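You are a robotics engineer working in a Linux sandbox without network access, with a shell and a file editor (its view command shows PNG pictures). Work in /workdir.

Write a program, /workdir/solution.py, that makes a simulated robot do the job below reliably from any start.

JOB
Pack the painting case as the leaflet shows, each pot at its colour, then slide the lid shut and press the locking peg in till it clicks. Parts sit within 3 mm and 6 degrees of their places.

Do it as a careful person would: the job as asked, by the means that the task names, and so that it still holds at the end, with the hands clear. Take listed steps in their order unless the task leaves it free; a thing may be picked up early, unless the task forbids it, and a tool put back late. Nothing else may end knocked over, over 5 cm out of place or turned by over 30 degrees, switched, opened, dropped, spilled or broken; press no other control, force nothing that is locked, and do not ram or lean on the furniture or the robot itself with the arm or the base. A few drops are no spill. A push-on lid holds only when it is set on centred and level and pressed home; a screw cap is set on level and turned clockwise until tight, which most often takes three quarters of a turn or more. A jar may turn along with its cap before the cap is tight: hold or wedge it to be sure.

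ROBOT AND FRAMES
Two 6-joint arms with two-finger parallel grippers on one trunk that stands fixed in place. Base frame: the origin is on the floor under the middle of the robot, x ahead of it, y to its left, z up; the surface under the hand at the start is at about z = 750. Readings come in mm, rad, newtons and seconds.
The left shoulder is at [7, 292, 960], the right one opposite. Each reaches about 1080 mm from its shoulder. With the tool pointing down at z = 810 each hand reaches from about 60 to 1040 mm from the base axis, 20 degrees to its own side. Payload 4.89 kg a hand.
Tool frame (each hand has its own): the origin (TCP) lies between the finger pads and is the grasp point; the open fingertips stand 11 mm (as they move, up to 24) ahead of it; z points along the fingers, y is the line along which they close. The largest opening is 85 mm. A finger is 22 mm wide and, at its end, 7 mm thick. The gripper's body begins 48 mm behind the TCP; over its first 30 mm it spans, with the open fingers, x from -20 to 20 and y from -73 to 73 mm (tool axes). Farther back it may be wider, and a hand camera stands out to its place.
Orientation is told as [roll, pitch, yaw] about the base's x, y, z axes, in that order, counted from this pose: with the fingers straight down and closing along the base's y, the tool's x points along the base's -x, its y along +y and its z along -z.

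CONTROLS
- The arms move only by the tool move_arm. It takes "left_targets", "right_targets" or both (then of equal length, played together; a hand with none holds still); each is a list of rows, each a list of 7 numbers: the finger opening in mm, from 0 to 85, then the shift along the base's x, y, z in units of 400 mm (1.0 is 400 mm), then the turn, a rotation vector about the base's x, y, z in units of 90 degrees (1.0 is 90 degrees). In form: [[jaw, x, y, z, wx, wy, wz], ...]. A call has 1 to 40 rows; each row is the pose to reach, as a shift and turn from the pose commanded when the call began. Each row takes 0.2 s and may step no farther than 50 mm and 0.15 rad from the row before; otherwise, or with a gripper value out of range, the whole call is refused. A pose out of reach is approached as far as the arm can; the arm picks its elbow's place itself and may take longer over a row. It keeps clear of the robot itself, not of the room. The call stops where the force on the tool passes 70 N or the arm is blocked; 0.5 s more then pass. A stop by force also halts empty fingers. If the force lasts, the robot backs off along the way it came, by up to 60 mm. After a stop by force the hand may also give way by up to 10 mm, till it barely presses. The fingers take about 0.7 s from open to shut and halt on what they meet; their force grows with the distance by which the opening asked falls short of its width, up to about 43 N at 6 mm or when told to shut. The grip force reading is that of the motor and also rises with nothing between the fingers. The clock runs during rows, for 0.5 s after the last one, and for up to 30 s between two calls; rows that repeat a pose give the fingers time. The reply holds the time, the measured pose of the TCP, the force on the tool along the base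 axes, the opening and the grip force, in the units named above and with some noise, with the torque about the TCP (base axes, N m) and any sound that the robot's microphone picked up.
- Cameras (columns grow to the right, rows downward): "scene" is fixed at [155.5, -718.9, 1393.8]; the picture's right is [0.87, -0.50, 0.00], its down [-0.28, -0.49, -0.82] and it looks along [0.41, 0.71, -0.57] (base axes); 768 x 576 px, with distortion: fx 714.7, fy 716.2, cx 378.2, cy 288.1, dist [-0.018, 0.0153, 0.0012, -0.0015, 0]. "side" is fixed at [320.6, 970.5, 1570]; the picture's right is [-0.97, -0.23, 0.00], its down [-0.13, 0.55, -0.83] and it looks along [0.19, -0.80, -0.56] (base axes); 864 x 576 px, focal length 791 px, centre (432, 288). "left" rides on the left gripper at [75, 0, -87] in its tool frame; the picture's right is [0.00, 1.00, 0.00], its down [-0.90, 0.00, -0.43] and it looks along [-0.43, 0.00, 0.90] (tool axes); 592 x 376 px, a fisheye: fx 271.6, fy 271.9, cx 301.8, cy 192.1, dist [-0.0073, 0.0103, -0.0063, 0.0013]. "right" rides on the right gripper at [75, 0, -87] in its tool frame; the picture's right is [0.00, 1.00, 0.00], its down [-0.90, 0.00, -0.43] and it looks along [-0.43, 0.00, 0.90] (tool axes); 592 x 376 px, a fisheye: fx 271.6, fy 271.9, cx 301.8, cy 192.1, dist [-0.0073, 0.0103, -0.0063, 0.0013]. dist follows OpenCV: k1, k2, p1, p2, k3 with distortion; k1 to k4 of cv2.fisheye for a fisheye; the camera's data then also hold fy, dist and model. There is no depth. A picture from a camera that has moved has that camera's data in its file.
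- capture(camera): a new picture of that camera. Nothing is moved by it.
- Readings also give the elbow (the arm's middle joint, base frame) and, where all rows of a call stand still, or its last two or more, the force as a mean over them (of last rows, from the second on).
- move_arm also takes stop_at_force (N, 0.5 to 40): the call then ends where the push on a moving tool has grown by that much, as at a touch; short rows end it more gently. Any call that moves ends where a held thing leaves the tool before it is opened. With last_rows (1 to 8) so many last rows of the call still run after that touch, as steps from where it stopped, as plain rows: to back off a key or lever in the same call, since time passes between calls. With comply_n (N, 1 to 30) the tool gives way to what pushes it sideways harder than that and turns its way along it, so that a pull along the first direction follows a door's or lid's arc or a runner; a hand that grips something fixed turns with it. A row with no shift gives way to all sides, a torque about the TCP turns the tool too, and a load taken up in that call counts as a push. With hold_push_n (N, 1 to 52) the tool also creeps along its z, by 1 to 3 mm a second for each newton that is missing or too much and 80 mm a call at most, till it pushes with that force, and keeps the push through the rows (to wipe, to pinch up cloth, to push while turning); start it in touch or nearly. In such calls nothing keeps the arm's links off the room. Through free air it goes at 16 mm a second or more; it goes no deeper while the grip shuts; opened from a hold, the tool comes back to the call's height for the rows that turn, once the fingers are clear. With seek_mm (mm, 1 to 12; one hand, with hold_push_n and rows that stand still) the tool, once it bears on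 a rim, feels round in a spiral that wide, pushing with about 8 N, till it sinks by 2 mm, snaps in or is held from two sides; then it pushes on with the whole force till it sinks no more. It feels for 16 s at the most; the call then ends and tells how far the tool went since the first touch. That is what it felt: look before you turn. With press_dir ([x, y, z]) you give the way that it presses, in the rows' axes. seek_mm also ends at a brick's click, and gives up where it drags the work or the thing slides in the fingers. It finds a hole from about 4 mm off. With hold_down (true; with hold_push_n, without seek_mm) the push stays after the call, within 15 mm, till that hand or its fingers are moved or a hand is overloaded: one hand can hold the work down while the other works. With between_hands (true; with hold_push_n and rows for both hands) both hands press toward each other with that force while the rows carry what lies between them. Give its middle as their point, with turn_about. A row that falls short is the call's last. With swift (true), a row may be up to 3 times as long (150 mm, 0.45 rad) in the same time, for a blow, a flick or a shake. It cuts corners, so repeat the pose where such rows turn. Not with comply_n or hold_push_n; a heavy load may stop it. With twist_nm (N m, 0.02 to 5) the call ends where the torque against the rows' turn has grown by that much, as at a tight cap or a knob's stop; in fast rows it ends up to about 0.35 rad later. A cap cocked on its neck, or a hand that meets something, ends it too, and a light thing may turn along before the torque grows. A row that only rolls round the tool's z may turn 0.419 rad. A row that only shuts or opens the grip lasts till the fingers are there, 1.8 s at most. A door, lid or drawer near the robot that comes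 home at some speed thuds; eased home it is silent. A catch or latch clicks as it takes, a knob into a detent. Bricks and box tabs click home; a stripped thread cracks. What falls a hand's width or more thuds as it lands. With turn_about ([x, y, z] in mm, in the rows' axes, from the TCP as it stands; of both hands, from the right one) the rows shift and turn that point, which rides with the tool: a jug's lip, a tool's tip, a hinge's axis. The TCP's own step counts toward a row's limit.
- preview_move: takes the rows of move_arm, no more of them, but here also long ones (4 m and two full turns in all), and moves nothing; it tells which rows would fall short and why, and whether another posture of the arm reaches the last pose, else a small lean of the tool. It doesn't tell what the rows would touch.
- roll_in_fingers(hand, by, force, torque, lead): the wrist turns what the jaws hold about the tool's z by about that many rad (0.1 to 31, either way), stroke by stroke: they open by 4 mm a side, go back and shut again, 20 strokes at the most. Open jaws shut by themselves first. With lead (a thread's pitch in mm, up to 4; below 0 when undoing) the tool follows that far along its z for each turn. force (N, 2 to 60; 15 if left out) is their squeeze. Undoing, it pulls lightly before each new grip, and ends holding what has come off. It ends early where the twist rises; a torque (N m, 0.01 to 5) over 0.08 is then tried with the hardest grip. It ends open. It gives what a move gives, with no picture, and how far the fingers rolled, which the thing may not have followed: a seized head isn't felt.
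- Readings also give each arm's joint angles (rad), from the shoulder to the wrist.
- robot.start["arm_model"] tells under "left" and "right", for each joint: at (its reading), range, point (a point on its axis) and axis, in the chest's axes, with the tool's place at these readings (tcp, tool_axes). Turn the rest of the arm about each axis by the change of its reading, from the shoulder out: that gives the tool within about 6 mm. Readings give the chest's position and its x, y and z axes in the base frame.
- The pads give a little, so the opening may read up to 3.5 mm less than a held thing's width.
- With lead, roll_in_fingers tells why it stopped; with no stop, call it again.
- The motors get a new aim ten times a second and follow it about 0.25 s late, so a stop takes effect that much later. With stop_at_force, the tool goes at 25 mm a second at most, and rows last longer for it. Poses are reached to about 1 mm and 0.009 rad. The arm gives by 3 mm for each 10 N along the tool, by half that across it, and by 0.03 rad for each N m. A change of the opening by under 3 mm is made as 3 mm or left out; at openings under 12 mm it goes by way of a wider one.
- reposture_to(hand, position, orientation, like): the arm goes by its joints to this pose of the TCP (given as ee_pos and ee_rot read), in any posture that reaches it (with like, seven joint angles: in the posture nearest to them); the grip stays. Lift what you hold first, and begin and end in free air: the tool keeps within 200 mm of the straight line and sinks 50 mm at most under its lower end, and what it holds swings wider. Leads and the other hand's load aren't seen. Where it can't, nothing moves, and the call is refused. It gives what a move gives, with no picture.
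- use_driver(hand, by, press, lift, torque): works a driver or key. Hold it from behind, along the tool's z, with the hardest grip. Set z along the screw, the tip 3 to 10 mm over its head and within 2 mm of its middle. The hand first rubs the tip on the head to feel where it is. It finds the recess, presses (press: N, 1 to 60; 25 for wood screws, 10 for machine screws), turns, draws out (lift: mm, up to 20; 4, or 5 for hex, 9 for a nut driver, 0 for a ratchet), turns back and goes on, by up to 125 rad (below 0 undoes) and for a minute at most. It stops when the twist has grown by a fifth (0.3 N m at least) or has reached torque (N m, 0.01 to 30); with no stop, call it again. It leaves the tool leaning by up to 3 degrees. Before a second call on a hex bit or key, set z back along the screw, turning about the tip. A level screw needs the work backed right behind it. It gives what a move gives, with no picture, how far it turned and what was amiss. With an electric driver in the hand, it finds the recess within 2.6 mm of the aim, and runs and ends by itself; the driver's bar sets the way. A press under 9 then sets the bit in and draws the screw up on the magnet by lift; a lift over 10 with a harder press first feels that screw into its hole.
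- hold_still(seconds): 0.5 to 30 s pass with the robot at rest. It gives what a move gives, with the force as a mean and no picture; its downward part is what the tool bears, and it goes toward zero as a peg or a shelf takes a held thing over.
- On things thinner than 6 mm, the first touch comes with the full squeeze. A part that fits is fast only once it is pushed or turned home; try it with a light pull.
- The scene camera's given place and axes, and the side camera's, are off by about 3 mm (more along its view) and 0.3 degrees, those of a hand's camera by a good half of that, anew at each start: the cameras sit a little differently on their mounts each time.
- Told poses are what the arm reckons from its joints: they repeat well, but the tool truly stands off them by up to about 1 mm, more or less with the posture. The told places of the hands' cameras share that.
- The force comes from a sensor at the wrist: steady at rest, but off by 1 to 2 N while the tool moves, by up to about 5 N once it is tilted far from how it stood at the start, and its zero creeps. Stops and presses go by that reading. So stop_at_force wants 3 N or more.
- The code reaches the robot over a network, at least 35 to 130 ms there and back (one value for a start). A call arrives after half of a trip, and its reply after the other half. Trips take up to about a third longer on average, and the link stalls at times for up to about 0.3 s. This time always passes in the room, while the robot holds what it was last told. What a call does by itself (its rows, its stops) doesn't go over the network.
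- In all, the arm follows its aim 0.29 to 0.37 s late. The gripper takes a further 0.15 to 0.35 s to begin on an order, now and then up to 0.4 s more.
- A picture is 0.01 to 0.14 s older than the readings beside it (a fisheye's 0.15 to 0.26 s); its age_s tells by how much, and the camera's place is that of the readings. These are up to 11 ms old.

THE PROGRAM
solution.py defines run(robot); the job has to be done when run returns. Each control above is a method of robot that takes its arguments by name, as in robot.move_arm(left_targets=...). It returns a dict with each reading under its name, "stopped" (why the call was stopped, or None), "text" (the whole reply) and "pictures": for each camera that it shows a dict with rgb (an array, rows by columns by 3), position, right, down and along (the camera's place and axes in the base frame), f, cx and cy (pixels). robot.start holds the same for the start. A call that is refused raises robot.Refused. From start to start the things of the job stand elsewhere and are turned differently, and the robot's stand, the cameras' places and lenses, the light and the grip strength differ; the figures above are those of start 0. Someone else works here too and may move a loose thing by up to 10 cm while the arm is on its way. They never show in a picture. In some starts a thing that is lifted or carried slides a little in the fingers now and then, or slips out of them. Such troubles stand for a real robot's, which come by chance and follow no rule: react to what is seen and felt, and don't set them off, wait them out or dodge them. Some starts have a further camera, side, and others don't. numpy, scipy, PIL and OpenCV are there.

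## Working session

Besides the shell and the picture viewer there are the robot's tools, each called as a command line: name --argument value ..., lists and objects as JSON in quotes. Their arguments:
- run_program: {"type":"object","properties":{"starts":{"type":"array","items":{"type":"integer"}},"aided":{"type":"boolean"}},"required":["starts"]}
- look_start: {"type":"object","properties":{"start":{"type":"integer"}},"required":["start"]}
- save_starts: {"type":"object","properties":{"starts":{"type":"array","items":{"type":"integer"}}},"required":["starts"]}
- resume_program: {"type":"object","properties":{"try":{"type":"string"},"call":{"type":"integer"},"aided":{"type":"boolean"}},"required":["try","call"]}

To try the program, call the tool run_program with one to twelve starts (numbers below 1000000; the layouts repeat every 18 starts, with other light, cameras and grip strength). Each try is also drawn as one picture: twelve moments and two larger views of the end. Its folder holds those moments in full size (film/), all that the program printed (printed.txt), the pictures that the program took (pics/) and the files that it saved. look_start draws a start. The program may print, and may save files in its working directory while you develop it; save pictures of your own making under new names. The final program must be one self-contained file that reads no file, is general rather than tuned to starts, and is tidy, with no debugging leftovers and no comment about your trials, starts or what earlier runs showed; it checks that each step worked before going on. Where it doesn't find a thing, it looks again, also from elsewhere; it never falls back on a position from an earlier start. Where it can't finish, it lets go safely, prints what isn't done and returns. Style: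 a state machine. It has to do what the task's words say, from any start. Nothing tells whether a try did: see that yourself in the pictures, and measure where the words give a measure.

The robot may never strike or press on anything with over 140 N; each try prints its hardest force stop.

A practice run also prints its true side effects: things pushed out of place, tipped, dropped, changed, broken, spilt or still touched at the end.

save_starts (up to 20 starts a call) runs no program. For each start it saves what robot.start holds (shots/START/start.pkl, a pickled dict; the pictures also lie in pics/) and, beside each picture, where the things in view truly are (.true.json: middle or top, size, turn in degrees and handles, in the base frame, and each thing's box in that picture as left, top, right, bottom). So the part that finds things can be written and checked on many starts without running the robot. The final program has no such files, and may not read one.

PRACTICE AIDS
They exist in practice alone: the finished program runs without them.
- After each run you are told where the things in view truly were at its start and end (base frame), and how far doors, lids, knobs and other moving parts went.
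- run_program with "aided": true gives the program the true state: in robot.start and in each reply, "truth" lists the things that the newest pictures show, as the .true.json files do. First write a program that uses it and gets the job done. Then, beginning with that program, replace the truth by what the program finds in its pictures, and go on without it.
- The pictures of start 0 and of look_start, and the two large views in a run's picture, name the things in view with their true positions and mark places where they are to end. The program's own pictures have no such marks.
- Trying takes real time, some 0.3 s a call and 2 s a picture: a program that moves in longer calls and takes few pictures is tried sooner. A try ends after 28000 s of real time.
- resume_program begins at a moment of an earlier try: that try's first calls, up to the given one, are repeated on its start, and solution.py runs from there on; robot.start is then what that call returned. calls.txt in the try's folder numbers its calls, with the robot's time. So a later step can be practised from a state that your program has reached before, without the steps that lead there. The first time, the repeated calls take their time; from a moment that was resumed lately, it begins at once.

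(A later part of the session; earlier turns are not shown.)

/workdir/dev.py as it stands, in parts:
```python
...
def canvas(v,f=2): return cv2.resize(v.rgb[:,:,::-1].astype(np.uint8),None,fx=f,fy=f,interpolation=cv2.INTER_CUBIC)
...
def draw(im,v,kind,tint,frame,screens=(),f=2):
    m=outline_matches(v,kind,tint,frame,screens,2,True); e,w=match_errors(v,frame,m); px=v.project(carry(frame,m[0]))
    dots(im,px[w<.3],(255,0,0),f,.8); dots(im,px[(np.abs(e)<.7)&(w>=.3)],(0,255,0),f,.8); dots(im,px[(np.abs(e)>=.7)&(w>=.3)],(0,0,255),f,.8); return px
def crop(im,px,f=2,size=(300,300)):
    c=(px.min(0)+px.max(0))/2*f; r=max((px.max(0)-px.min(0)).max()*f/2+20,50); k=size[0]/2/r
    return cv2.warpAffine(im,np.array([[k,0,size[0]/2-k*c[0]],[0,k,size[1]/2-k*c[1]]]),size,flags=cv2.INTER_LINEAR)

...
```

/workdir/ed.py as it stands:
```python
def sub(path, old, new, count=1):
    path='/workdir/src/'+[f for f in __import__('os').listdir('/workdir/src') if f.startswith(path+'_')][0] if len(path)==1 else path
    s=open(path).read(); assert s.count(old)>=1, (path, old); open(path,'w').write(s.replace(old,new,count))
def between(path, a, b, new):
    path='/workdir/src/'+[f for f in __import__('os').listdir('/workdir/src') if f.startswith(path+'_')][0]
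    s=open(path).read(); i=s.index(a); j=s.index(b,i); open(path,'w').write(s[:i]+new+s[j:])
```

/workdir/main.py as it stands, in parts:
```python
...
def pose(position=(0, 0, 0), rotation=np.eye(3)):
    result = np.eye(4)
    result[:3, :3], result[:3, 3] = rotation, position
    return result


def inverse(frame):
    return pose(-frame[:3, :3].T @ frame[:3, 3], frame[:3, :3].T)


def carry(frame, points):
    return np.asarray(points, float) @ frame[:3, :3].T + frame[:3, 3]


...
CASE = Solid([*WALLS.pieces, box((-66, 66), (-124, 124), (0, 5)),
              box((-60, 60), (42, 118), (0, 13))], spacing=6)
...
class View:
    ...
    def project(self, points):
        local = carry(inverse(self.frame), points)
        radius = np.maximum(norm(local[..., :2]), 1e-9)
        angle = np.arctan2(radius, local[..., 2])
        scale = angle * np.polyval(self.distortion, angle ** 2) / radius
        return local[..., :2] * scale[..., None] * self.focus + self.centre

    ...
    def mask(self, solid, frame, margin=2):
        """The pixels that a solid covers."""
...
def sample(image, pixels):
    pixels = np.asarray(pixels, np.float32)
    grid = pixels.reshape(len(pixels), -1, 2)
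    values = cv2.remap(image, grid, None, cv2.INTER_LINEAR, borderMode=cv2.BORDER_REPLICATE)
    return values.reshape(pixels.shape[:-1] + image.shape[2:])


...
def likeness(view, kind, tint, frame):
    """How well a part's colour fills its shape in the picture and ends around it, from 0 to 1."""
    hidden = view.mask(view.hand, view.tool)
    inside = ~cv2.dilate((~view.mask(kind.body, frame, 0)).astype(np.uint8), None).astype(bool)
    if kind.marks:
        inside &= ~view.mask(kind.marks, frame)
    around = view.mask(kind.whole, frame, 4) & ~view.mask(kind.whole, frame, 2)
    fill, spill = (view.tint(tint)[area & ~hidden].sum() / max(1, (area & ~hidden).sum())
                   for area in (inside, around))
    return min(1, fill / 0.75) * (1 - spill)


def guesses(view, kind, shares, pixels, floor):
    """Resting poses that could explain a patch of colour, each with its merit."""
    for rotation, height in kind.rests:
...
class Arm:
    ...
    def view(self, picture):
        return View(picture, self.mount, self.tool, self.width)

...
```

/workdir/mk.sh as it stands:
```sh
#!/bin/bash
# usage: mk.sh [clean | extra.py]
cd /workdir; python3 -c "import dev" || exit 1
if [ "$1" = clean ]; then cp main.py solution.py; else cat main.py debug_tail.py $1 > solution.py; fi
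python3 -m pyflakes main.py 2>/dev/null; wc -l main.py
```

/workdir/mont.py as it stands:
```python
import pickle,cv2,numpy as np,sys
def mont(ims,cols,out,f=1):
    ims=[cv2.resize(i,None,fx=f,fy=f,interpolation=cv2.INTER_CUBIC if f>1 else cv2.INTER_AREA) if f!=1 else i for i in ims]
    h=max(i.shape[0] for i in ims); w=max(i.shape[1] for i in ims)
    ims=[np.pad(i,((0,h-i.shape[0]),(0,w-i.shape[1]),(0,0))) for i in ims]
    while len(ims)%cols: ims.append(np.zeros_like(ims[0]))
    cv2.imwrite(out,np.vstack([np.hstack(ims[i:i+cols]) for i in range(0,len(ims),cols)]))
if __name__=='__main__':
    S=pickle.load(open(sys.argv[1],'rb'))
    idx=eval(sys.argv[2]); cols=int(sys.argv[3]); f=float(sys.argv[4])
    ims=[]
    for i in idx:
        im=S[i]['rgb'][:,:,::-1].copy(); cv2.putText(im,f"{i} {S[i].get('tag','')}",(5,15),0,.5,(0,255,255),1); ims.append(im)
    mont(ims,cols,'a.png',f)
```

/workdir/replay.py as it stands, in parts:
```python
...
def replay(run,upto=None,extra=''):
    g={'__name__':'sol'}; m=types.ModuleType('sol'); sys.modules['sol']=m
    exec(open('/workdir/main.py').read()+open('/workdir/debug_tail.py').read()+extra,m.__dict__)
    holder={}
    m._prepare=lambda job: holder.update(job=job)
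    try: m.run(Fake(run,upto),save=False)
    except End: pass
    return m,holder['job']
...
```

```bash
cd /workdir && cat replay.py show.py; grep -n "best brown" runs/014_start34/log.txt runs/015_start3*/log.txt runs/014_start2*/log.txt | awk '{print}' | cut -c1-150 | head -70
```

```text
"""offline replay of a recorded run (as long as the calls have the same kind)"""
import sys,pickle,types,numpy as np
import dev
from dev import *
class End(BaseException): pass
class Fake:
    class Refused(Exception): pass
    def __init__(s,run,upto=None):
        s.start,s.calls=pickle.load(open(f'/workdir/runs/{run}/rec.pkl','rb')); s.i=0; s.upto=upto or len(s.calls)
    def __getattr__(s,name):
        def g(**kw):
            if s.i>=s.upto: raise End()
            n,k,r=s.calls[s.i]
            if n!=name or set(k)!=set(kw): print('diverged at',s.i+1,name,n); raise End()
            s.i+=1
            if isinstance(r,str): raise s.Refused(r)
            return r
        return g
def replay(run,upto=None,extra=''):
    g={'__name__':'sol'}; m=types.ModuleType('sol'); sys.modules['sol']=m
    exec(open('/workdir/main.py').read()+open('/workdir/debug_tail.py').read()+extra,m.__dict__)
    holder={}
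    m._prepare=lambda job: holder.update(job=job)
    try: m.run(Fake(run,upto),save=False)
    except End: pass
    return m,holder['job']
def views_of(run,mounts=None):
    """all captures of a run as (call number, View, truth)"""
    start,calls=pickle.load(open(f'/workdir/runs/{run}/rec.pkl','rb')); rd=dict(start); out=[]
    arms={s:Arm(None,s,rd) for s in('left','right')}
    if mounts:
        for s in arms: arms[s].mount=mounts[s]
    for i,(n,k,r) in enumerate(calls):
        if isinstance(r,str): continue
        if n=='capture':
            if k['camera'] in arms: out.append((i+1,k['camera'],arms[k['camera']].view(r['pictures'][k['camera']]),r.get('truth')))
        else: rd.update(r)
    return out
"""show.py RUN:CALL ... : pictures with the fits made on them, using the run's own code"""
from replay import *
import re
def own_replay(run,upto=None,hook=None):
    m=types.ModuleType('sol'); sys.modules['sol']=m
    exec(open(f'/workdir/runs/{run}/solution.py').read(),m.__dict__)
    holder={}; old=m.__dict__.get('_prepare')
    def prep(job):
        holder.update(job=job)
        if old: old(job)
        if hook: hook(m,job)
    m._prepare=prep
    import io,contextlib
    with contextlib.redirect_stdout(io.StringIO()):
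        try: m.run(Fake(run,upto),save=False)
        except End: pass
    return m,holder['job']
if __name__=='__main__':
    T=[]
    for a in sys.argv[1:]:
        run,n=a.split(':'); V={x:v for x,b,v,t in views_of(run)}
        for n in n.split(','):
            im=canvas(V[int(n)],1); label(im,f'{run[-2:]} {n}'); T.append(im)
    T+=[T[0]*0]*(len(T)%2)
    cv2.imwrite('a.png',np.vstack([np.hstack(T[i:i+2]) for i in range(0,len(T),2)]))
runs/014_start34/log.txt:41:    best brown 1 2 0.77 [ 15.03 244.38  10.24] z[0. 0. 1.] x[-1.   -0.01  0.  ]
runs/014_start34/log.txt:42:    best brown 1 2 0.76 [ 14.59 193.86  11.66] z[-0.02  0.03  1.  ] x[1.   0.   0.02]
runs/014_start34/log.txt:43:    best brown 1 4 0.91 [-226.53  -17.42   10.47] z[0.22 0.01 0.98] x[-0.01  1.   -0.01]
runs/014_start34/log.txt:50:    best brown 1 2 0.0 [-226.08  -21.66    3.2 ] z[0.22 0.03 0.98] x[-0.01  1.   -0.02]
runs/014_start34/log.txt:60:    best brown 1 2 0.56 [-231.57   37.29   13.88] z[0.22 0.02 0.97] x[-0.    1.   -0.02]
runs/014_start34/log.txt:67:    best brown 1 4 0.8 [ 14.69 244.88   9.8 ] z[-0.02 -0.    1.  ] x[-1.   -0.   -0.02]
runs/014_start34/log.txt:70:    best brown 2 6 0.8 [ 14.15 244.16  12.4 ] z[-0. -0.  1.] x[-1.   -0.01 -0.  ]
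runs/014_start34/log.txt:108:    best brown 1 2 0.86 [ 17.48 198.03   7.01] z[-0.02 -0.    1.  ] x[ 1.   -0.02  0.02]
runs/014_start34/log.txt:109:    best brown 1 3 0.81 [-228.9   -33.71   13.43] z[0.   0.01 1.  ] x[ 0.01 -1.    0.01]
runs/014_start34/log.txt:110:    best brown 1 3 0.86 [-230.61   59.76    6.16] z[ 0.03 -0.    1.  ] x[-0.  1.  0.]
runs/014_start34/log.txt:116:    best brown 1 4 0.82 [ 16.45 194.59  10.25] z[-0.01  0.    1.  ] x[ 1.   -0.01  0.01]
runs/014_start34/log.txt:119:    best brown 2 6 0.81 [ 15.88 193.95  12.61] z[ 0. -0.  1.] x[-1.  0.  0.]
runs/015_start35/log.txt:26:    best brown 1 3 0.82 [-213.2     4.93   11.7 ] z[ 0.2  -0.    0.98] x[ 0. -1. -0.]
runs/015_start35/log.txt:44:    best brown 1 2 0.74 [ 14.53 193.17  10.16] z[0.   0.03 1.  ] x[ 1. -0. -0.]
runs/015_start35/log.txt:45:    best brown 1 2 0.78 [ 14.02 243.68  10.29] z[-0.  0.  1.] x[1.   0.01 0.  ]
runs/015_start35/log.txt:46:    best brown 1 3 0.82 [-212.69   55.84   14.03] z[ 0.19 -0.01  0.98] x[-0.    1.    0.01]
runs/015_start35/log.txt:54:    best brown 1 3 0.81 [ 14.44 194.59  10.4 ] z[-0.02  0.    1.  ] x[ 1.   -0.    0.02]
runs/015_start35/log.txt:57:    best brown 2 5 0.81 [ 13.5  193.74  13.39] z[ 0.02 -0.01  1.  ] x[-1.   -0.01  0.01]
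runs/015_start35/log.txt:86:    best brown 1 3 0.81 [ 15.09 244.68  10.49] z[-0.01 -0.    1.  ] x[ 1.   -0.01  0.01]
runs/015_start35/log.txt:89:    best brown 2 5 0.8 [ 14.6  244.08  12.4 ] z[ 0.   -0.01  1.  ] x[-1.  0.  0.]
runs/015_start36/log.txt:24:    best brown 1 3 0.76 [-215.35   -1.19    6.06] z[ 0.21 -0.01  0.98] x[0.   1.   0.01]
runs/015_start36/log.txt:41:    best brown 1 2 0.63 [-214.82   45.65    7.76] z[0.04 0.03 1.  ] x[ 0.   -1.    0.03]
runs/015_start36/log.txt:42:    best brown 1 2 0.78 [ 15.95 243.24  10.83] z[-0. -0.  1.] x[ 1. -0.  0.]
runs/015_start36/log.txt:43:    best brown 1 2 0.76 [ 15.47 192.52  11.11] z[-0.01  0.03  1.  ] x[ 1.   -0.01  0.02]
runs/015_start36/log.txt:49:    best brown 1 3 0.82 [ 15.95 194.41  10.27] z[-0.01 -0.    1.  ] x[ 1.   -0.01  0.01]
runs/015_start36/log.txt:52:    best brown 2 5 0.8 [ 15.24 193.84  12.42] z[ 0.   -0.01  1.  ] x[-1.  0.  0.]
runs/015_start36/log.txt:81:    best brown 1 3 0.81 [ 14.88 244.74  10.65] z[-0.01 -0.    1.  ] x[-1.    0.01 -0.01]
runs/015_start36/log.txt:84:    best brown 2 5 0.79 [ 13.85 243.94  13.35] z[ 0.01 -0.    1.  ] x[-1.    0.    0.01]
runs/014_start22/log.txt:24:    best brown 1 3 0.58 [-214.45   39.09    3.82] z[0.03 0.   1.  ] x[ 0.  1. -0.]
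runs/014_start22/log.txt:41:    best brown 1 2 0.48 [-217.82   63.12    5.47] z[-0.03  0.    1.  ] x[-0.06  1.   -0.  ]
runs/014_start22/log.txt:42:    best brown 1 2 0.72 [ 14.89 193.07  11.96] z[-0.    0.05  1.  ] x[1. 0. 0.]
runs/014_start22/log.txt:43:    best brown 1 2 0.75 [ 15.39 243.86  10.46] z[ 0.01 -0.02  1.  ] x[-1.   -0.01  0.01]
runs/014_start22/log.txt:49:    best brown 1 4 0.82 [ 16.06 194.84   8.75] z[-0.03 -0.    1.  ] x[ 1.   -0.01  0.03]
runs/014_start22/log.txt:52:    best brown 2 6 0.81 [ 14.99 194.02  12.15] z[-0. -0.  1.] x[1. 0. 0.]
runs/014_start22/log.txt:81:    best brown 1 4 0.8 [ 16.82 245.33   8.58] z[-0.03  0.    1.  ] x[-1.    0.01 -0.03]
runs/014_start22/log.txt:84:    best brown 2 6 0.81 [ 15.44 244.09  12.78] z[0. 0. 1.] x[ 1. -0. -0.]
runs/014_start23/log.txt:24:    best brown 1 2 0.64 [-217.77   15.84    9.45] z[-0.01 -0.02  1.  ] x[-0.01 -1.   -0.02]
runs/014_start23/log.txt:41:    best brown 1 2 0.54 [-220.39   74.91    0.04] z[-0.09 -0.04  1.  ] x[-0.01 -1.   -0.04]
runs/014_start23/log.txt:42:    best brown 1 2 0.79 [ 18.77 243.73  10.5 ] z[-0. -0.  1.] x[ 1.   -0.01  0.  ]
runs/014_start23/log.txt:43:    best brown 1 2 0.73 [ 18.64 193.31   9.56] z[0.01 0.02 1.  ] x[-1.    0.02  0.01]
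runs/014_start23/log.txt:49:    best brown 1 4 0.82 [ 17.8  194.62  11.09] z[-0.01 -0.    1.  ] x[-1.    0.02 -0.01]
runs/014_start23/log.txt:52:    best brown 2 6 0.79 [ 17.11 193.85  13.82] z[ 0.01 -0.01  1.  ] x[-1.    0.01  0.01]
runs/014_start23/log.txt:81:    best brown 1 4 0.81 [ 16.02 245.19   8.62] z[-0.03  0.    1.  ] x[-1.    0.01 -0.03]
runs/014_start23/log.txt:84:    best brown 2 6 0.83 [ 14.56 244.03  12.37] z[ 0.   -0.01  1.  ] x[ 1. -0. -0.]
runs/014_start25/log.txt:24:    best brown 1 2 0.77 [-213.62   14.43    7.55] z[ 0.08 -0.04  1.  ] x[0.01 1.   0.04]
runs/014_start25/log.txt:41:    best brown 1 4 0.43 [-218.9    76.79    1.85] z[-0.04 -0.03  1.  ] x[ 0.05 -1.   -0.03]
runs/014_start25/log.txt:42:    best brown 1 2 0.76 [ 13.84 192.57  14.01] z[-0.    0.02  1.  ] x[ 1.   -0.01  0.  ]
runs/014_start25/log.txt:43:    best brown 1 2 0.73 [ 16.06 243.41  10.49] z[-0.01 -0.02  1.  ] x[1.   0.   0.01]
runs/014_start25/log.txt:49:    best brown 1 4 0.79 [ 15.78 194.19  11.74] z[ 0.   -0.01  1.  ] x[ 1. -0. -0.]
runs/014_start25/log.txt:52:    best brown 2 6 0.75 [ 15.85 194.23  11.64] z[-0.   -0.01  1.  ] x[ 1.   -0.01  0.  ]
runs/014_start25/log.txt:81:    best brown 1 4 0.77 [ 14.76 244.65  10.7 ] z[ 0.   -0.01  1.  ] x[ 1.   -0.01 -0.  ]
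runs/014_start25/log.txt:84:    best brown 2 6 0.77 [ 14.35 244.06  12.54] z[ 0.01 -0.01  1.  ] x[-1.    0.    0.01]
runs/014_start29/log.txt:24:    best brown 1 3 0.76 [-216.96   23.93    3.55] z[ 0.2  -0.    0.98] x[-0.  1.  0.]
runs/014_start29/log.txt:41:    best brown 1 2 0.77 [ 17.57 243.92   9.08] z[-0.01 -0.01  1.  ] x[1.   0.   0.01]
runs/014_start29/log.txt:42:    best brown 1 2 0.67 [-212.83   44.38   14.26] z[-0.03  0.03  1.  ] x[ 0.01 -1.    0.03]
runs/014_start29/log.txt:43:    best brown 1 2 0.78 [ 16.12 192.76  11.93] z[-0.01  0.04  1.  ] x[ 1.   -0.    0.01]
runs/014_start29/log.txt:49:    best brown 1 4 0.82 [ 16.29 194.81  10.08] z[-0.02  0.    1.  ] x[ 1.   -0.    0.02]
runs/014_start29/log.txt:52:    best brown 2 6 0.79 [ 15.5  194.03  13.11] z[ 0.01 -0.    1.  ] x[ 1.    0.   -0.01]
runs/014_start29/log.txt:81:    best brown 1 4 0.81 [ 16.49 244.84  10.26] z[-0.02  0.    1.  ] x[ 1.   -0.01  0.02]
runs/014_start29/log.txt:84:    best brown 2 6 0.8 [ 16.03 244.28  12.15] z[-0. -0.  1.] x[ 1. -0.  0.]
```

```bash
cd /workdir && cat dev.py | head -80; grep -n "capture" runs/014_start34/log.txt | head -14 | cut -c1-60
```

```text
import sys,glob,pickle,numpy as np,cv2,importlib,types,os
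def build(out='main.py'):
    s=''.join(open(f).read() for f in sorted(glob.glob('/workdir/src/*.py'))); open('/workdir/'+out,'w').write(s.rstrip('\n')+'\n')
build()
from main import *
import main
from mont import mont
def old(run): return pickle.load(open(f'/workdir/runs/{run}/shots.pkl','rb'))
def tool_of(s): return pose(s['tcp'],Rotation.from_euler('xyz',s['rot']).as_matrix()@np.diag([-1,1,-1]))
def oview(s,M): return View(s,M[s['cam']],tool_of(s),s['width'])
def truth(s,name,near=None):
    c=[t for t in s['truth'] if t['name']==name]
    if near is not None: c.sort(key=lambda t:norm(np.array(t['centre'])-near))
    return c[0] if c else None
def tcase(s):
    t=truth(s,'painting case'); return pose(np.array(t['centre'])-[0,0,24],turn(Z,t['yaw']+90))
def canvas(v,f=2): return cv2.resize(v.rgb[:,:,::-1].astype(np.uint8),None,fx=f,fy=f,interpolation=cv2.INTER_CUBIC)
def dots(im,px,col,f=2,r=1):
    for p in px: cv2.circle(im,tuple(np.rint(((p+.5)*f-.5)*8).astype(int)),int(r*8),col,-1,cv2.LINE_AA,3)
def label(im,t): cv2.putText(im,t,(5,18),0,.6,(0,255,255),2)
np.set_printoptions(precision=2,suppress=True,linewidth=170)
KIND={'rib':RIB,'pot':POT,'candle':CANDLE,'brush':BRUSH,'lid':LID,'peg':PEG}; SOL={k:v.whole for k,v in KIND.items()}
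def tpose(t):
    k=t['name'].split()[-1]; c=np.array(t['centre'])
    if k in('pot','peg'): return pose(c) if t['tilt']<3 else None
    if k=='rib': return pose(c,turn(Z,t['yaw']+90)) if t['tilt']<3 else None
    if k=='lid': return pose(c-[0,0,8],turn(Z,t['yaw']+90)) if t['tilt']<2 else None
    if k in('candle','brush'): return pose(c,turn(X,-90))

def tint_of(name): 
    k=name.split()[-1]; return name.split()[0] if k=='pot' else {'rib':'brown','candle':'white','brush':'purple','lid':'pink','peg':'brass'}[k]
def draw(im,v,kind,tint,frame,screens=(),f=2):
    m=outline_matches(v,kind,tint,frame,screens,2,True); e,w=match_errors(v,frame,m); px=v.project(carry(frame,m[0]))
    dots(im,px[w<.3],(255,0,0),f,.8); dots(im,px[(np.abs(e)<.7)&(w>=.3)],(0,255,0),f,.8); dots(im,px[(np.abs(e)>=.7)&(w>=.3)],(0,0,255),f,.8); return px
def crop(im,px,f=2,size=(300,300)):
    c=(px.min(0)+px.max(0))/2*f; r=max((px.max(0)-px.min(0)).max()*f/2+20,50); k=size[0]/2/r
    return cv2.warpAffine(im,np.array([[k,0,size[0]/2-k*c[0]],[0,k,size[1]/2-k*c[1]]]),size,flags=cv2.INTER_LINEAR)

CAST={'006_start0':([.98,1,1.02],[.99,1,1.01]),'006_start4':([1,1,.99],[.94,1,1.06]),'006_start16':([.97,1,1.03],[.97,.99,1.04]),'006_start19':([1.06,.99,.95],[.99,1,1.01])}
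def omounts(run):
    MM=pickle.load(open('/workdir/mounts.pkl','rb')); M={k:Mount() for k in MM[run]}
    for k in M: M[k].error=MM[run][k][0]; M[k].cast=np.array(CAST[run][k=='right'])
    return M
def mkview(p):
    m=Mount(); m.__dict__.update(p['mount']); t=p['told']
    return View(dict(rgb=p['rgb'],right=t[:3,0],down=t[:3,1],along=t[:3,2],position=t[:3,3]-m.offset,f=p['focus'][0],fy=p['focus'][1],cx=p['centre'][0],cy=p['centre'][1],dist=p['distortion'][:4][::-1]),m,p['tool'],p['width'])
7:  #3 capture right 
9:  #5 capture right 
11:  #7 capture right 
13:  #9 capture right 
16:  #11 capture right 
27:  #14 capture left 
29:  #16 capture left 
31:  #18 capture left 
33:  #20 capture left 
36:  #22 capture left 
49:  #24 capture left TRUE [ 14.42 192.68  12.07] yaw -90.0 
54:  #26 capture left 
66:  #28 capture left TRUE [ 14.42 192.68  12.07] yaw -90.0 
69:  #30 capture left TRUE [ 14.26 242.68  12.07] yaw -90.0 
```

```bash
cd /workdir && cat > t14.py <<'E'
from replay import *
T=[]
for run,upto in (('014_start34',23),('015_start35',23)):
    m,job=replay(run,upto)
    for n,w,views,kind,tint,fr,q in m._FITS:
        if tint=='brown' and carry(inverse(job.case),fr[:3,3])[0]<-150:
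            v=views[0]; im=canvas(v); px=draw(im,v,kind,tint,fr,[(CASE,job.case)])
            print(run,n,q,len(px),likeness(v,kind,tint,fr))
            t=cv2.resize((v.tint('brown')*255).astype(np.uint8),None,fx=2,fy=2)
            T.append(np.hstack([cv2.resize(im,None,fx=.5,fy=.5)[:300],crop(im,px),crop(np.dstack([t]*3),px)]))
cv2.imwrite('a.png',np.vstack(T))
E
python3 t14.py 2>&1 | tail
```

```text
calls 23 cpu 4
014_start34 22 0.9134302251019857 346 0.9722384271167573
calls 23 cpu 5
015_start35 11 0.8171701099779269 455 0.8314852080334862
015_start35 22 0.8214753427095455 444 0.43911208305713134
```

View /workdir/a.png

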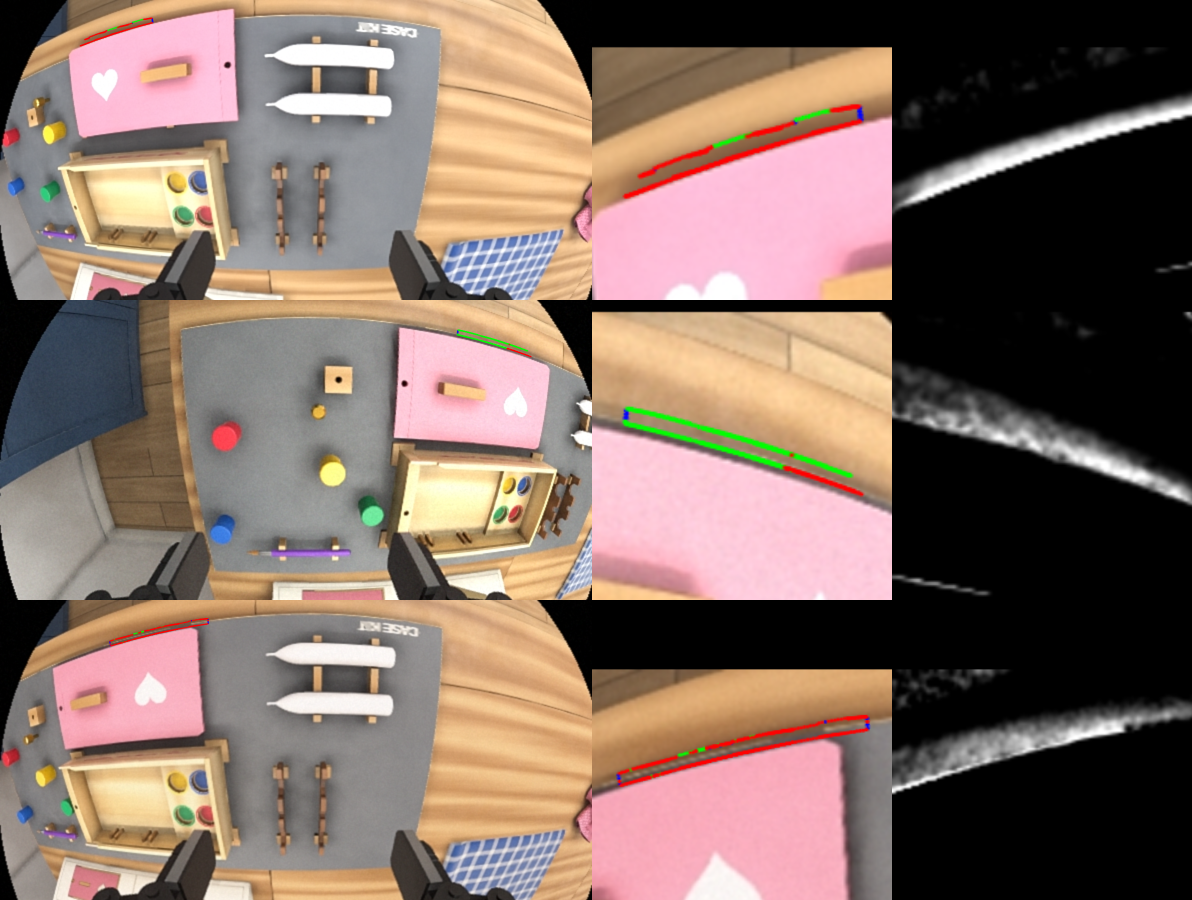

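```bash
cd /workdir && cat > e.py <<'E'
from ed import *
sub('f', """                   for area in (inside, around))
    return min""", """                   for area in (inside, around))
    if kind.long_axis is not None:
        beyond = np.outer(kind.length / 2 + np.arange(5, 14, 2), kind.long_axis)
        spill = max(spill, *(sample(view.tint(tint), view.project(carry(frame, end))).mean()
                             for end in (beyond, -beyond)))
    return min""")
E
python3 e.py; cat > t14.py <<'E'
from replay import *
import io,contextlib
for run in sys.argv[1:]:
    with contextlib.redirect_stdout(io.StringIO()): m,job=replay(run,23)
    o=[]
    for n,w,views,kind,tint,fr,q in m._FITS:
        if kind.long_axis is not None and q>.5:
            p=carry(inverse(job.case),fr[:3,3])
            o.append(f'{tint[:2]}{"*" if tint=="brown" and p[0]<-150 else ""} {q*likeness(views[0],main.__dict__[kind.name.upper()],tint,fr):.2f}')
    print(run,' | '.join(o))
E
python3 t14.py 014_start{22,23,25,29,31,32,33,34} 015_start35 015_start36 012_start{20,24,26,27,30} 2>&1 | tail -20
```

```text
014_start22 pu 0.74 | pi 0.79 | br* 0.14 | wh 0.84 | wh 0.83 | pi 0.60 | br 0.32 | br 0.23
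014_start23 pu 0.73 | pi 0.78 | br* 0.04 | wh 0.80 | wh 0.78 | pi 0.61 | br* 0.17 | br 0.24 | br 0.32
014_start25 pu 0.82 | pi 0.74 | br* 0.05 | wh 0.76 | wh 0.76 | pi 0.55 | br 0.39 | br 0.28
014_start29 pu 0.74 | pi 0.88 | br* 0.15 | wh 0.86 | wh 0.83 | pi 0.56 | br 0.27 | br* 0.27 | br 0.38
014_start31 pu 0.71 | pi 0.84 | br* 0.01 | wh 0.84 | wh 0.85 | pi 0.57 | br 0.23 | br 0.32
014_start32 pu 0.68 | pi 0.79 | br* 0.08 | wh 0.84 | wh 0.83 | pi 0.53 | br 0.33 | br 0.44 | br* 0.08
014_start33 pu 0.72 | pi 0.84 | br* 0.18 | wh 0.81 | wh 0.84 | pi 0.59 | br* 0.18 | br 0.30 | br 0.34
014_start34 pu 0.78 | pi 0.69 | wh 0.86 | wh 0.86 | pi 0.87 | br 0.30 | br 0.43 | br* 0.19
015_start35 pu 0.77 | pi 0.89 | br* 0.08 | wh 0.86 | wh 0.87 | pi 0.59 | br 0.30 | br 0.29 | br* 0.08
015_start36 pu 0.74 | pi 0.87 | br* 0.01 | wh 0.85 | wh 0.82 | pi 0.58 | br* 0.22 | br 0.32 | br 0.40
012_start20 pu 0.74 | pi 0.83 | br* 0.07 | wh 0.81 | wh 0.81 | pi 0.55 | br 0.26 | br 0.36 | br* 0.03
012_start24 pu 0.77 | pi 0.83 | br* 0.09 | wh 0.84 | wh 0.86 | pi 0.66 | br 0.31 | br 0.29 | br* 0.03
012_start26 pu 0.75 | pi 0.84 | br* 0.09 | wh 0.85 | wh 0.83 | pi 0.35 | br* 0.25 | br 0.42 | br 0.33
012_start27 pu 0.79 | pi 0.79 | br* 0.12 | wh 0.77 | wh 0.79 | pi 0.53 | br 0.38 | br 0.27
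012_start30 pu 0.75 | pi 0.82 | br* 0.21
```

```bash
cd /workdir && cat > e.py <<'E'
from ed import *
between('f', "def likeness", "def guesses", '''def likeness(view, kind, tint, frame):
    """How well a part's colour fills its shape in the picture and ends around it, from 0 to 1."""
    shown = ~view.mask(view.hand, view.tool)

    def colour(area):
        return view.tint(tint)[area & shown].sum() / max(1, (area & shown).sum())

    inside = ~cv2.dilate((~view.mask(kind.body, frame, 0)).astype(np.uint8), None).astype(bool)
    if kind.marks:
        inside &= ~view.mask(kind.marks, frame)
    around = [view.mask(kind.whole, frame, 4)]
    if kind.long_axis is not None:
        around += [view.mask(kind.body, frame @ pose(shift * kind.long_axis), 0)
                   for shift in (-20, 20)]
    outside = ~view.mask(kind.whole, frame, 2)
    return min(1, colour(inside) / 0.75) * (1 - max(colour(area & outside) for area in around))


''')
E
cat ed.py; python3 e.py; python3 t14.py 014_start{22,23,25,29,31,32,33,34} 015_start35 015_start36 012_start{20,24,26,27,30} 2>&1 | tail -20
```

```text
def sub(path, old, new, count=1):
    path='/workdir/src/'+[f for f in __import__('os').listdir('/workdir/src') if f.startswith(path+'_')][0] if len(path)==1 else path
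    s=open(path).read(); assert s.count(old)>=1, (path, old); open(path,'w').write(s.replace(old,new,count))
def between(path, a, b, new):
    path='/workdir/src/'+[f for f in __import__('os').listdir('/workdir/src') if f.startswith(path+'_')][0]
    s=open(path).read(); i=s.index(a); j=s.index(b,i); open(path,'w').write(s[:i]+new+s[j:])
014_start22 pu 0.74 | pi 0.94 | br* 0.26 | wh 0.96 | wh 0.95 | pi 0.90 | br 0.71 | br 0.74
014_start23 pu 0.73 | pi 0.93 | br* 0.34 | wh 0.96 | wh 0.94 | pi 0.89 | br* 0.20 | br 0.78 | br 0.72
014_start25 pu 0.82 | pi 0.91 | br* 0.30 | wh 0.96 | wh 0.94 | pi 0.90 | br 0.74 | br 0.72
014_start29 pu 0.74 | pi 0.92 | br* 0.40 | wh 0.96 | wh 0.95 | pi 0.90 | br 0.76 | br* 0.30 | br 0.78
014_start31 pu 0.71 | pi 0.93 | br* 0.20 | wh 0.96 | wh 0.96 | pi 0.91 | br 0.78 | br 0.75
014_start32 pu 0.68 | pi 0.94 | br* 0.29 | wh 0.95 | wh 0.96 | pi 0.90 | br 0.77 | br 0.76 | br* 0.20
014_start33 pu 0.72 | pi 0.93 | br* 0.37 | wh 0.96 | wh 0.96 | pi 0.91 | br* 0.21 | br 0.77 | br 0.75
014_start34 pu 0.78 | pi 0.95 | wh 0.95 | wh 0.95 | pi 0.95 | br 0.76 | br 0.76 | br* 0.31
015_start35 pu 0.77 | pi 0.91 | br* 0.48 | wh 0.94 | wh 0.96 | pi 0.93 | br 0.74 | br 0.78 | br* 0.23
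015_start36 pu 0.74 | pi 0.93 | br* 0.33 | wh 0.95 | wh 0.96 | pi 0.92 | br* 0.25 | br 0.77 | br 0.75
012_start20 pu 0.74 | pi 0.90 | br* 0.32 | wh 0.95 | wh 0.95 | pi 0.90 | br 0.73 | br 0.77 | br* 0.19
012_start24 pu 0.77 | pi 0.91 | br* 0.42 | wh 0.95 | wh 0.96 | pi 0.89 | br 0.73 | br 0.73 | br* 0.24
012_start26 pu 0.75 | pi 0.92 | br* 0.23 | wh 0.95 | wh 0.95 | pi 0.88 | br* 0.25 | br 0.75 | br 0.76
012_start27 pu 0.79 | pi 0.94 | br* 0.37 | wh 0.96 | wh 0.96 | pi 0.90 | br 0.74 | br 0.76
012_start30 pu 0.75 | pi 0.92 | br* 0.39
```

```bash
cd /workdir && ./mk.sh && cat mkresume.py st.py
```

```text
1608 main.py
"""mkresume.py RUN STATE [nth=-1] [part name] : adds the job's state at that moment to resume.py; prints the call to resume from"""
from show import *
import base64,zlib,json,os
def snapshot(job):
    A=lambda a:dict(mount=dict(a.mount.__dict__),opening=a.opening,gripped_width=a.gripped_width,aim=a.aim)
    rd={k:v for k,v in job.readings.items() if k not in('pictures','truth','arm_model')}
    return pickle.loads(pickle.dumps(dict(arms=[A(job.left),A(job.right)],side=job.arm.side,case=job.case,parts=[(p.tint,p.packed,p.setbacks) for p in job.parts],part=job.parts.index(job.part),
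      plain={k:getattr(job,k) for k in('sightings','whereabouts','held','misses','troubled')},grip=job.grip and dict(job.grip.__dict__),readings=rd)))
if __name__=='__main__':
    table=pickle.load(open('resume.pkl','rb')) if os.path.exists('resume.pkl') and '+' in sys.argv else []
    for spec in sys.argv[1:]:
        if spec=='+': continue
        run,state,*rest=spec.split(':'); part=rest[0] if rest else ''; nth=int(rest[1]) if len(rest)>1 else 0; snaps=[]
        def hook(m,job):
            f=getattr(job,state)
            def w():
                if part in job.part.name:
                    snaps.append((len(job.robot.calls),snapshot(job)))
                    if len(snaps)>nth: raise End()
                return f()
            setattr(job,state,w)
        own_replay(run,None,hook); n,s=snaps[nth]; s['state']=state; table.append(s); print(run,'call',n)
    pickle.dump(table,open('resume.pkl','wb'))
    open('resume.py','w').write(f'''
def _prepare(job):
    import base64, zlib
    table = _pk.loads(zlib.decompress(base64.b64decode({base64.b64encode(zlib.compress(pickle.dumps(table)))!r})))
    now = job.robot.start
    s = min(table, key=lambda s: abs(s['readings']['clock'] - now['clock']) + sum(norm(np.subtract(s['readings'][k], now.get(k, s['readings'][k]))) for k in ('left_ee_pos', 'right_ee_pos')))
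    job.readings.update(s['readings']); job.case = s['case']; job.parts = leaflet_steps([t for t, _, _ in s['parts'][2:6]]); job.part = job.parts[s['part']]
    for p, (t, packed, setbacks) in zip(job.parts, s['parts']): p.packed, p.setbacks = packed, setbacks
    for a, d in zip((job.left, job.right), s['arms']): a.mount.__dict__.update(d.pop('mount')); a.__dict__.update(d)
    job.arm = getattr(job, s['side']); job.__dict__.update(s['plain']); job.grip = s['grip'] and Grip(**s['grip']); job.state_name = ''
    job.find_case = lambda: getattr(job, s['state'])
    if '_inject' in globals(): _inject(job)
''')
"""statistics of a batch"""
import sys,glob,re,numpy as np
np.set_printoptions(precision=1,suppress=True,linewidth=170)
for d in sorted(sum([glob.glob(f'/workdir/runs/{a}*') for a in sys.argv[1:]],[])):
    try: L=open(d+'/log.txt').read().split('\n')
    except: continue
    out=[];part=None;probes={};odd=[];state=''
    for i,l in enumerate(L):
        if l.startswith('> '):
            w=l.split(); state=w[1]; part=' '.join(w[2:4]).replace(' truth','').split(' [')[0]
        m=re.search(r'#(\d+).*TRUEHELD \[(.*?)\] tilt (\d+) est \[(.*?)\]',l)
        if m:
            t,e=(np.array(m.group(k).split(),float) for k in (2,4)); dd=t-e; tilt=int(m.group(3))
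            if 'lid' in part: dd[2]+=8
            if np.abs(dd).max()>2.8 or min(tilt,abs(tilt-90))>2: odd.append(f'#{m.group(1)} {part} {dd} tilt{tilt}')
        if state=='insert' and 'stop_at_force' in l: probes[part]=probes.get(part,0)+1
        if state in('withdraw','tamp_peg','draw_lid','set_down','put_back') and l.startswith('> '): out.append(state+':'+part)
    print(d.split('/')[-1],'probes',{k:v for k,v in probes.items() if v>1+(k=='candle')},out or '','ODD',odd)
```

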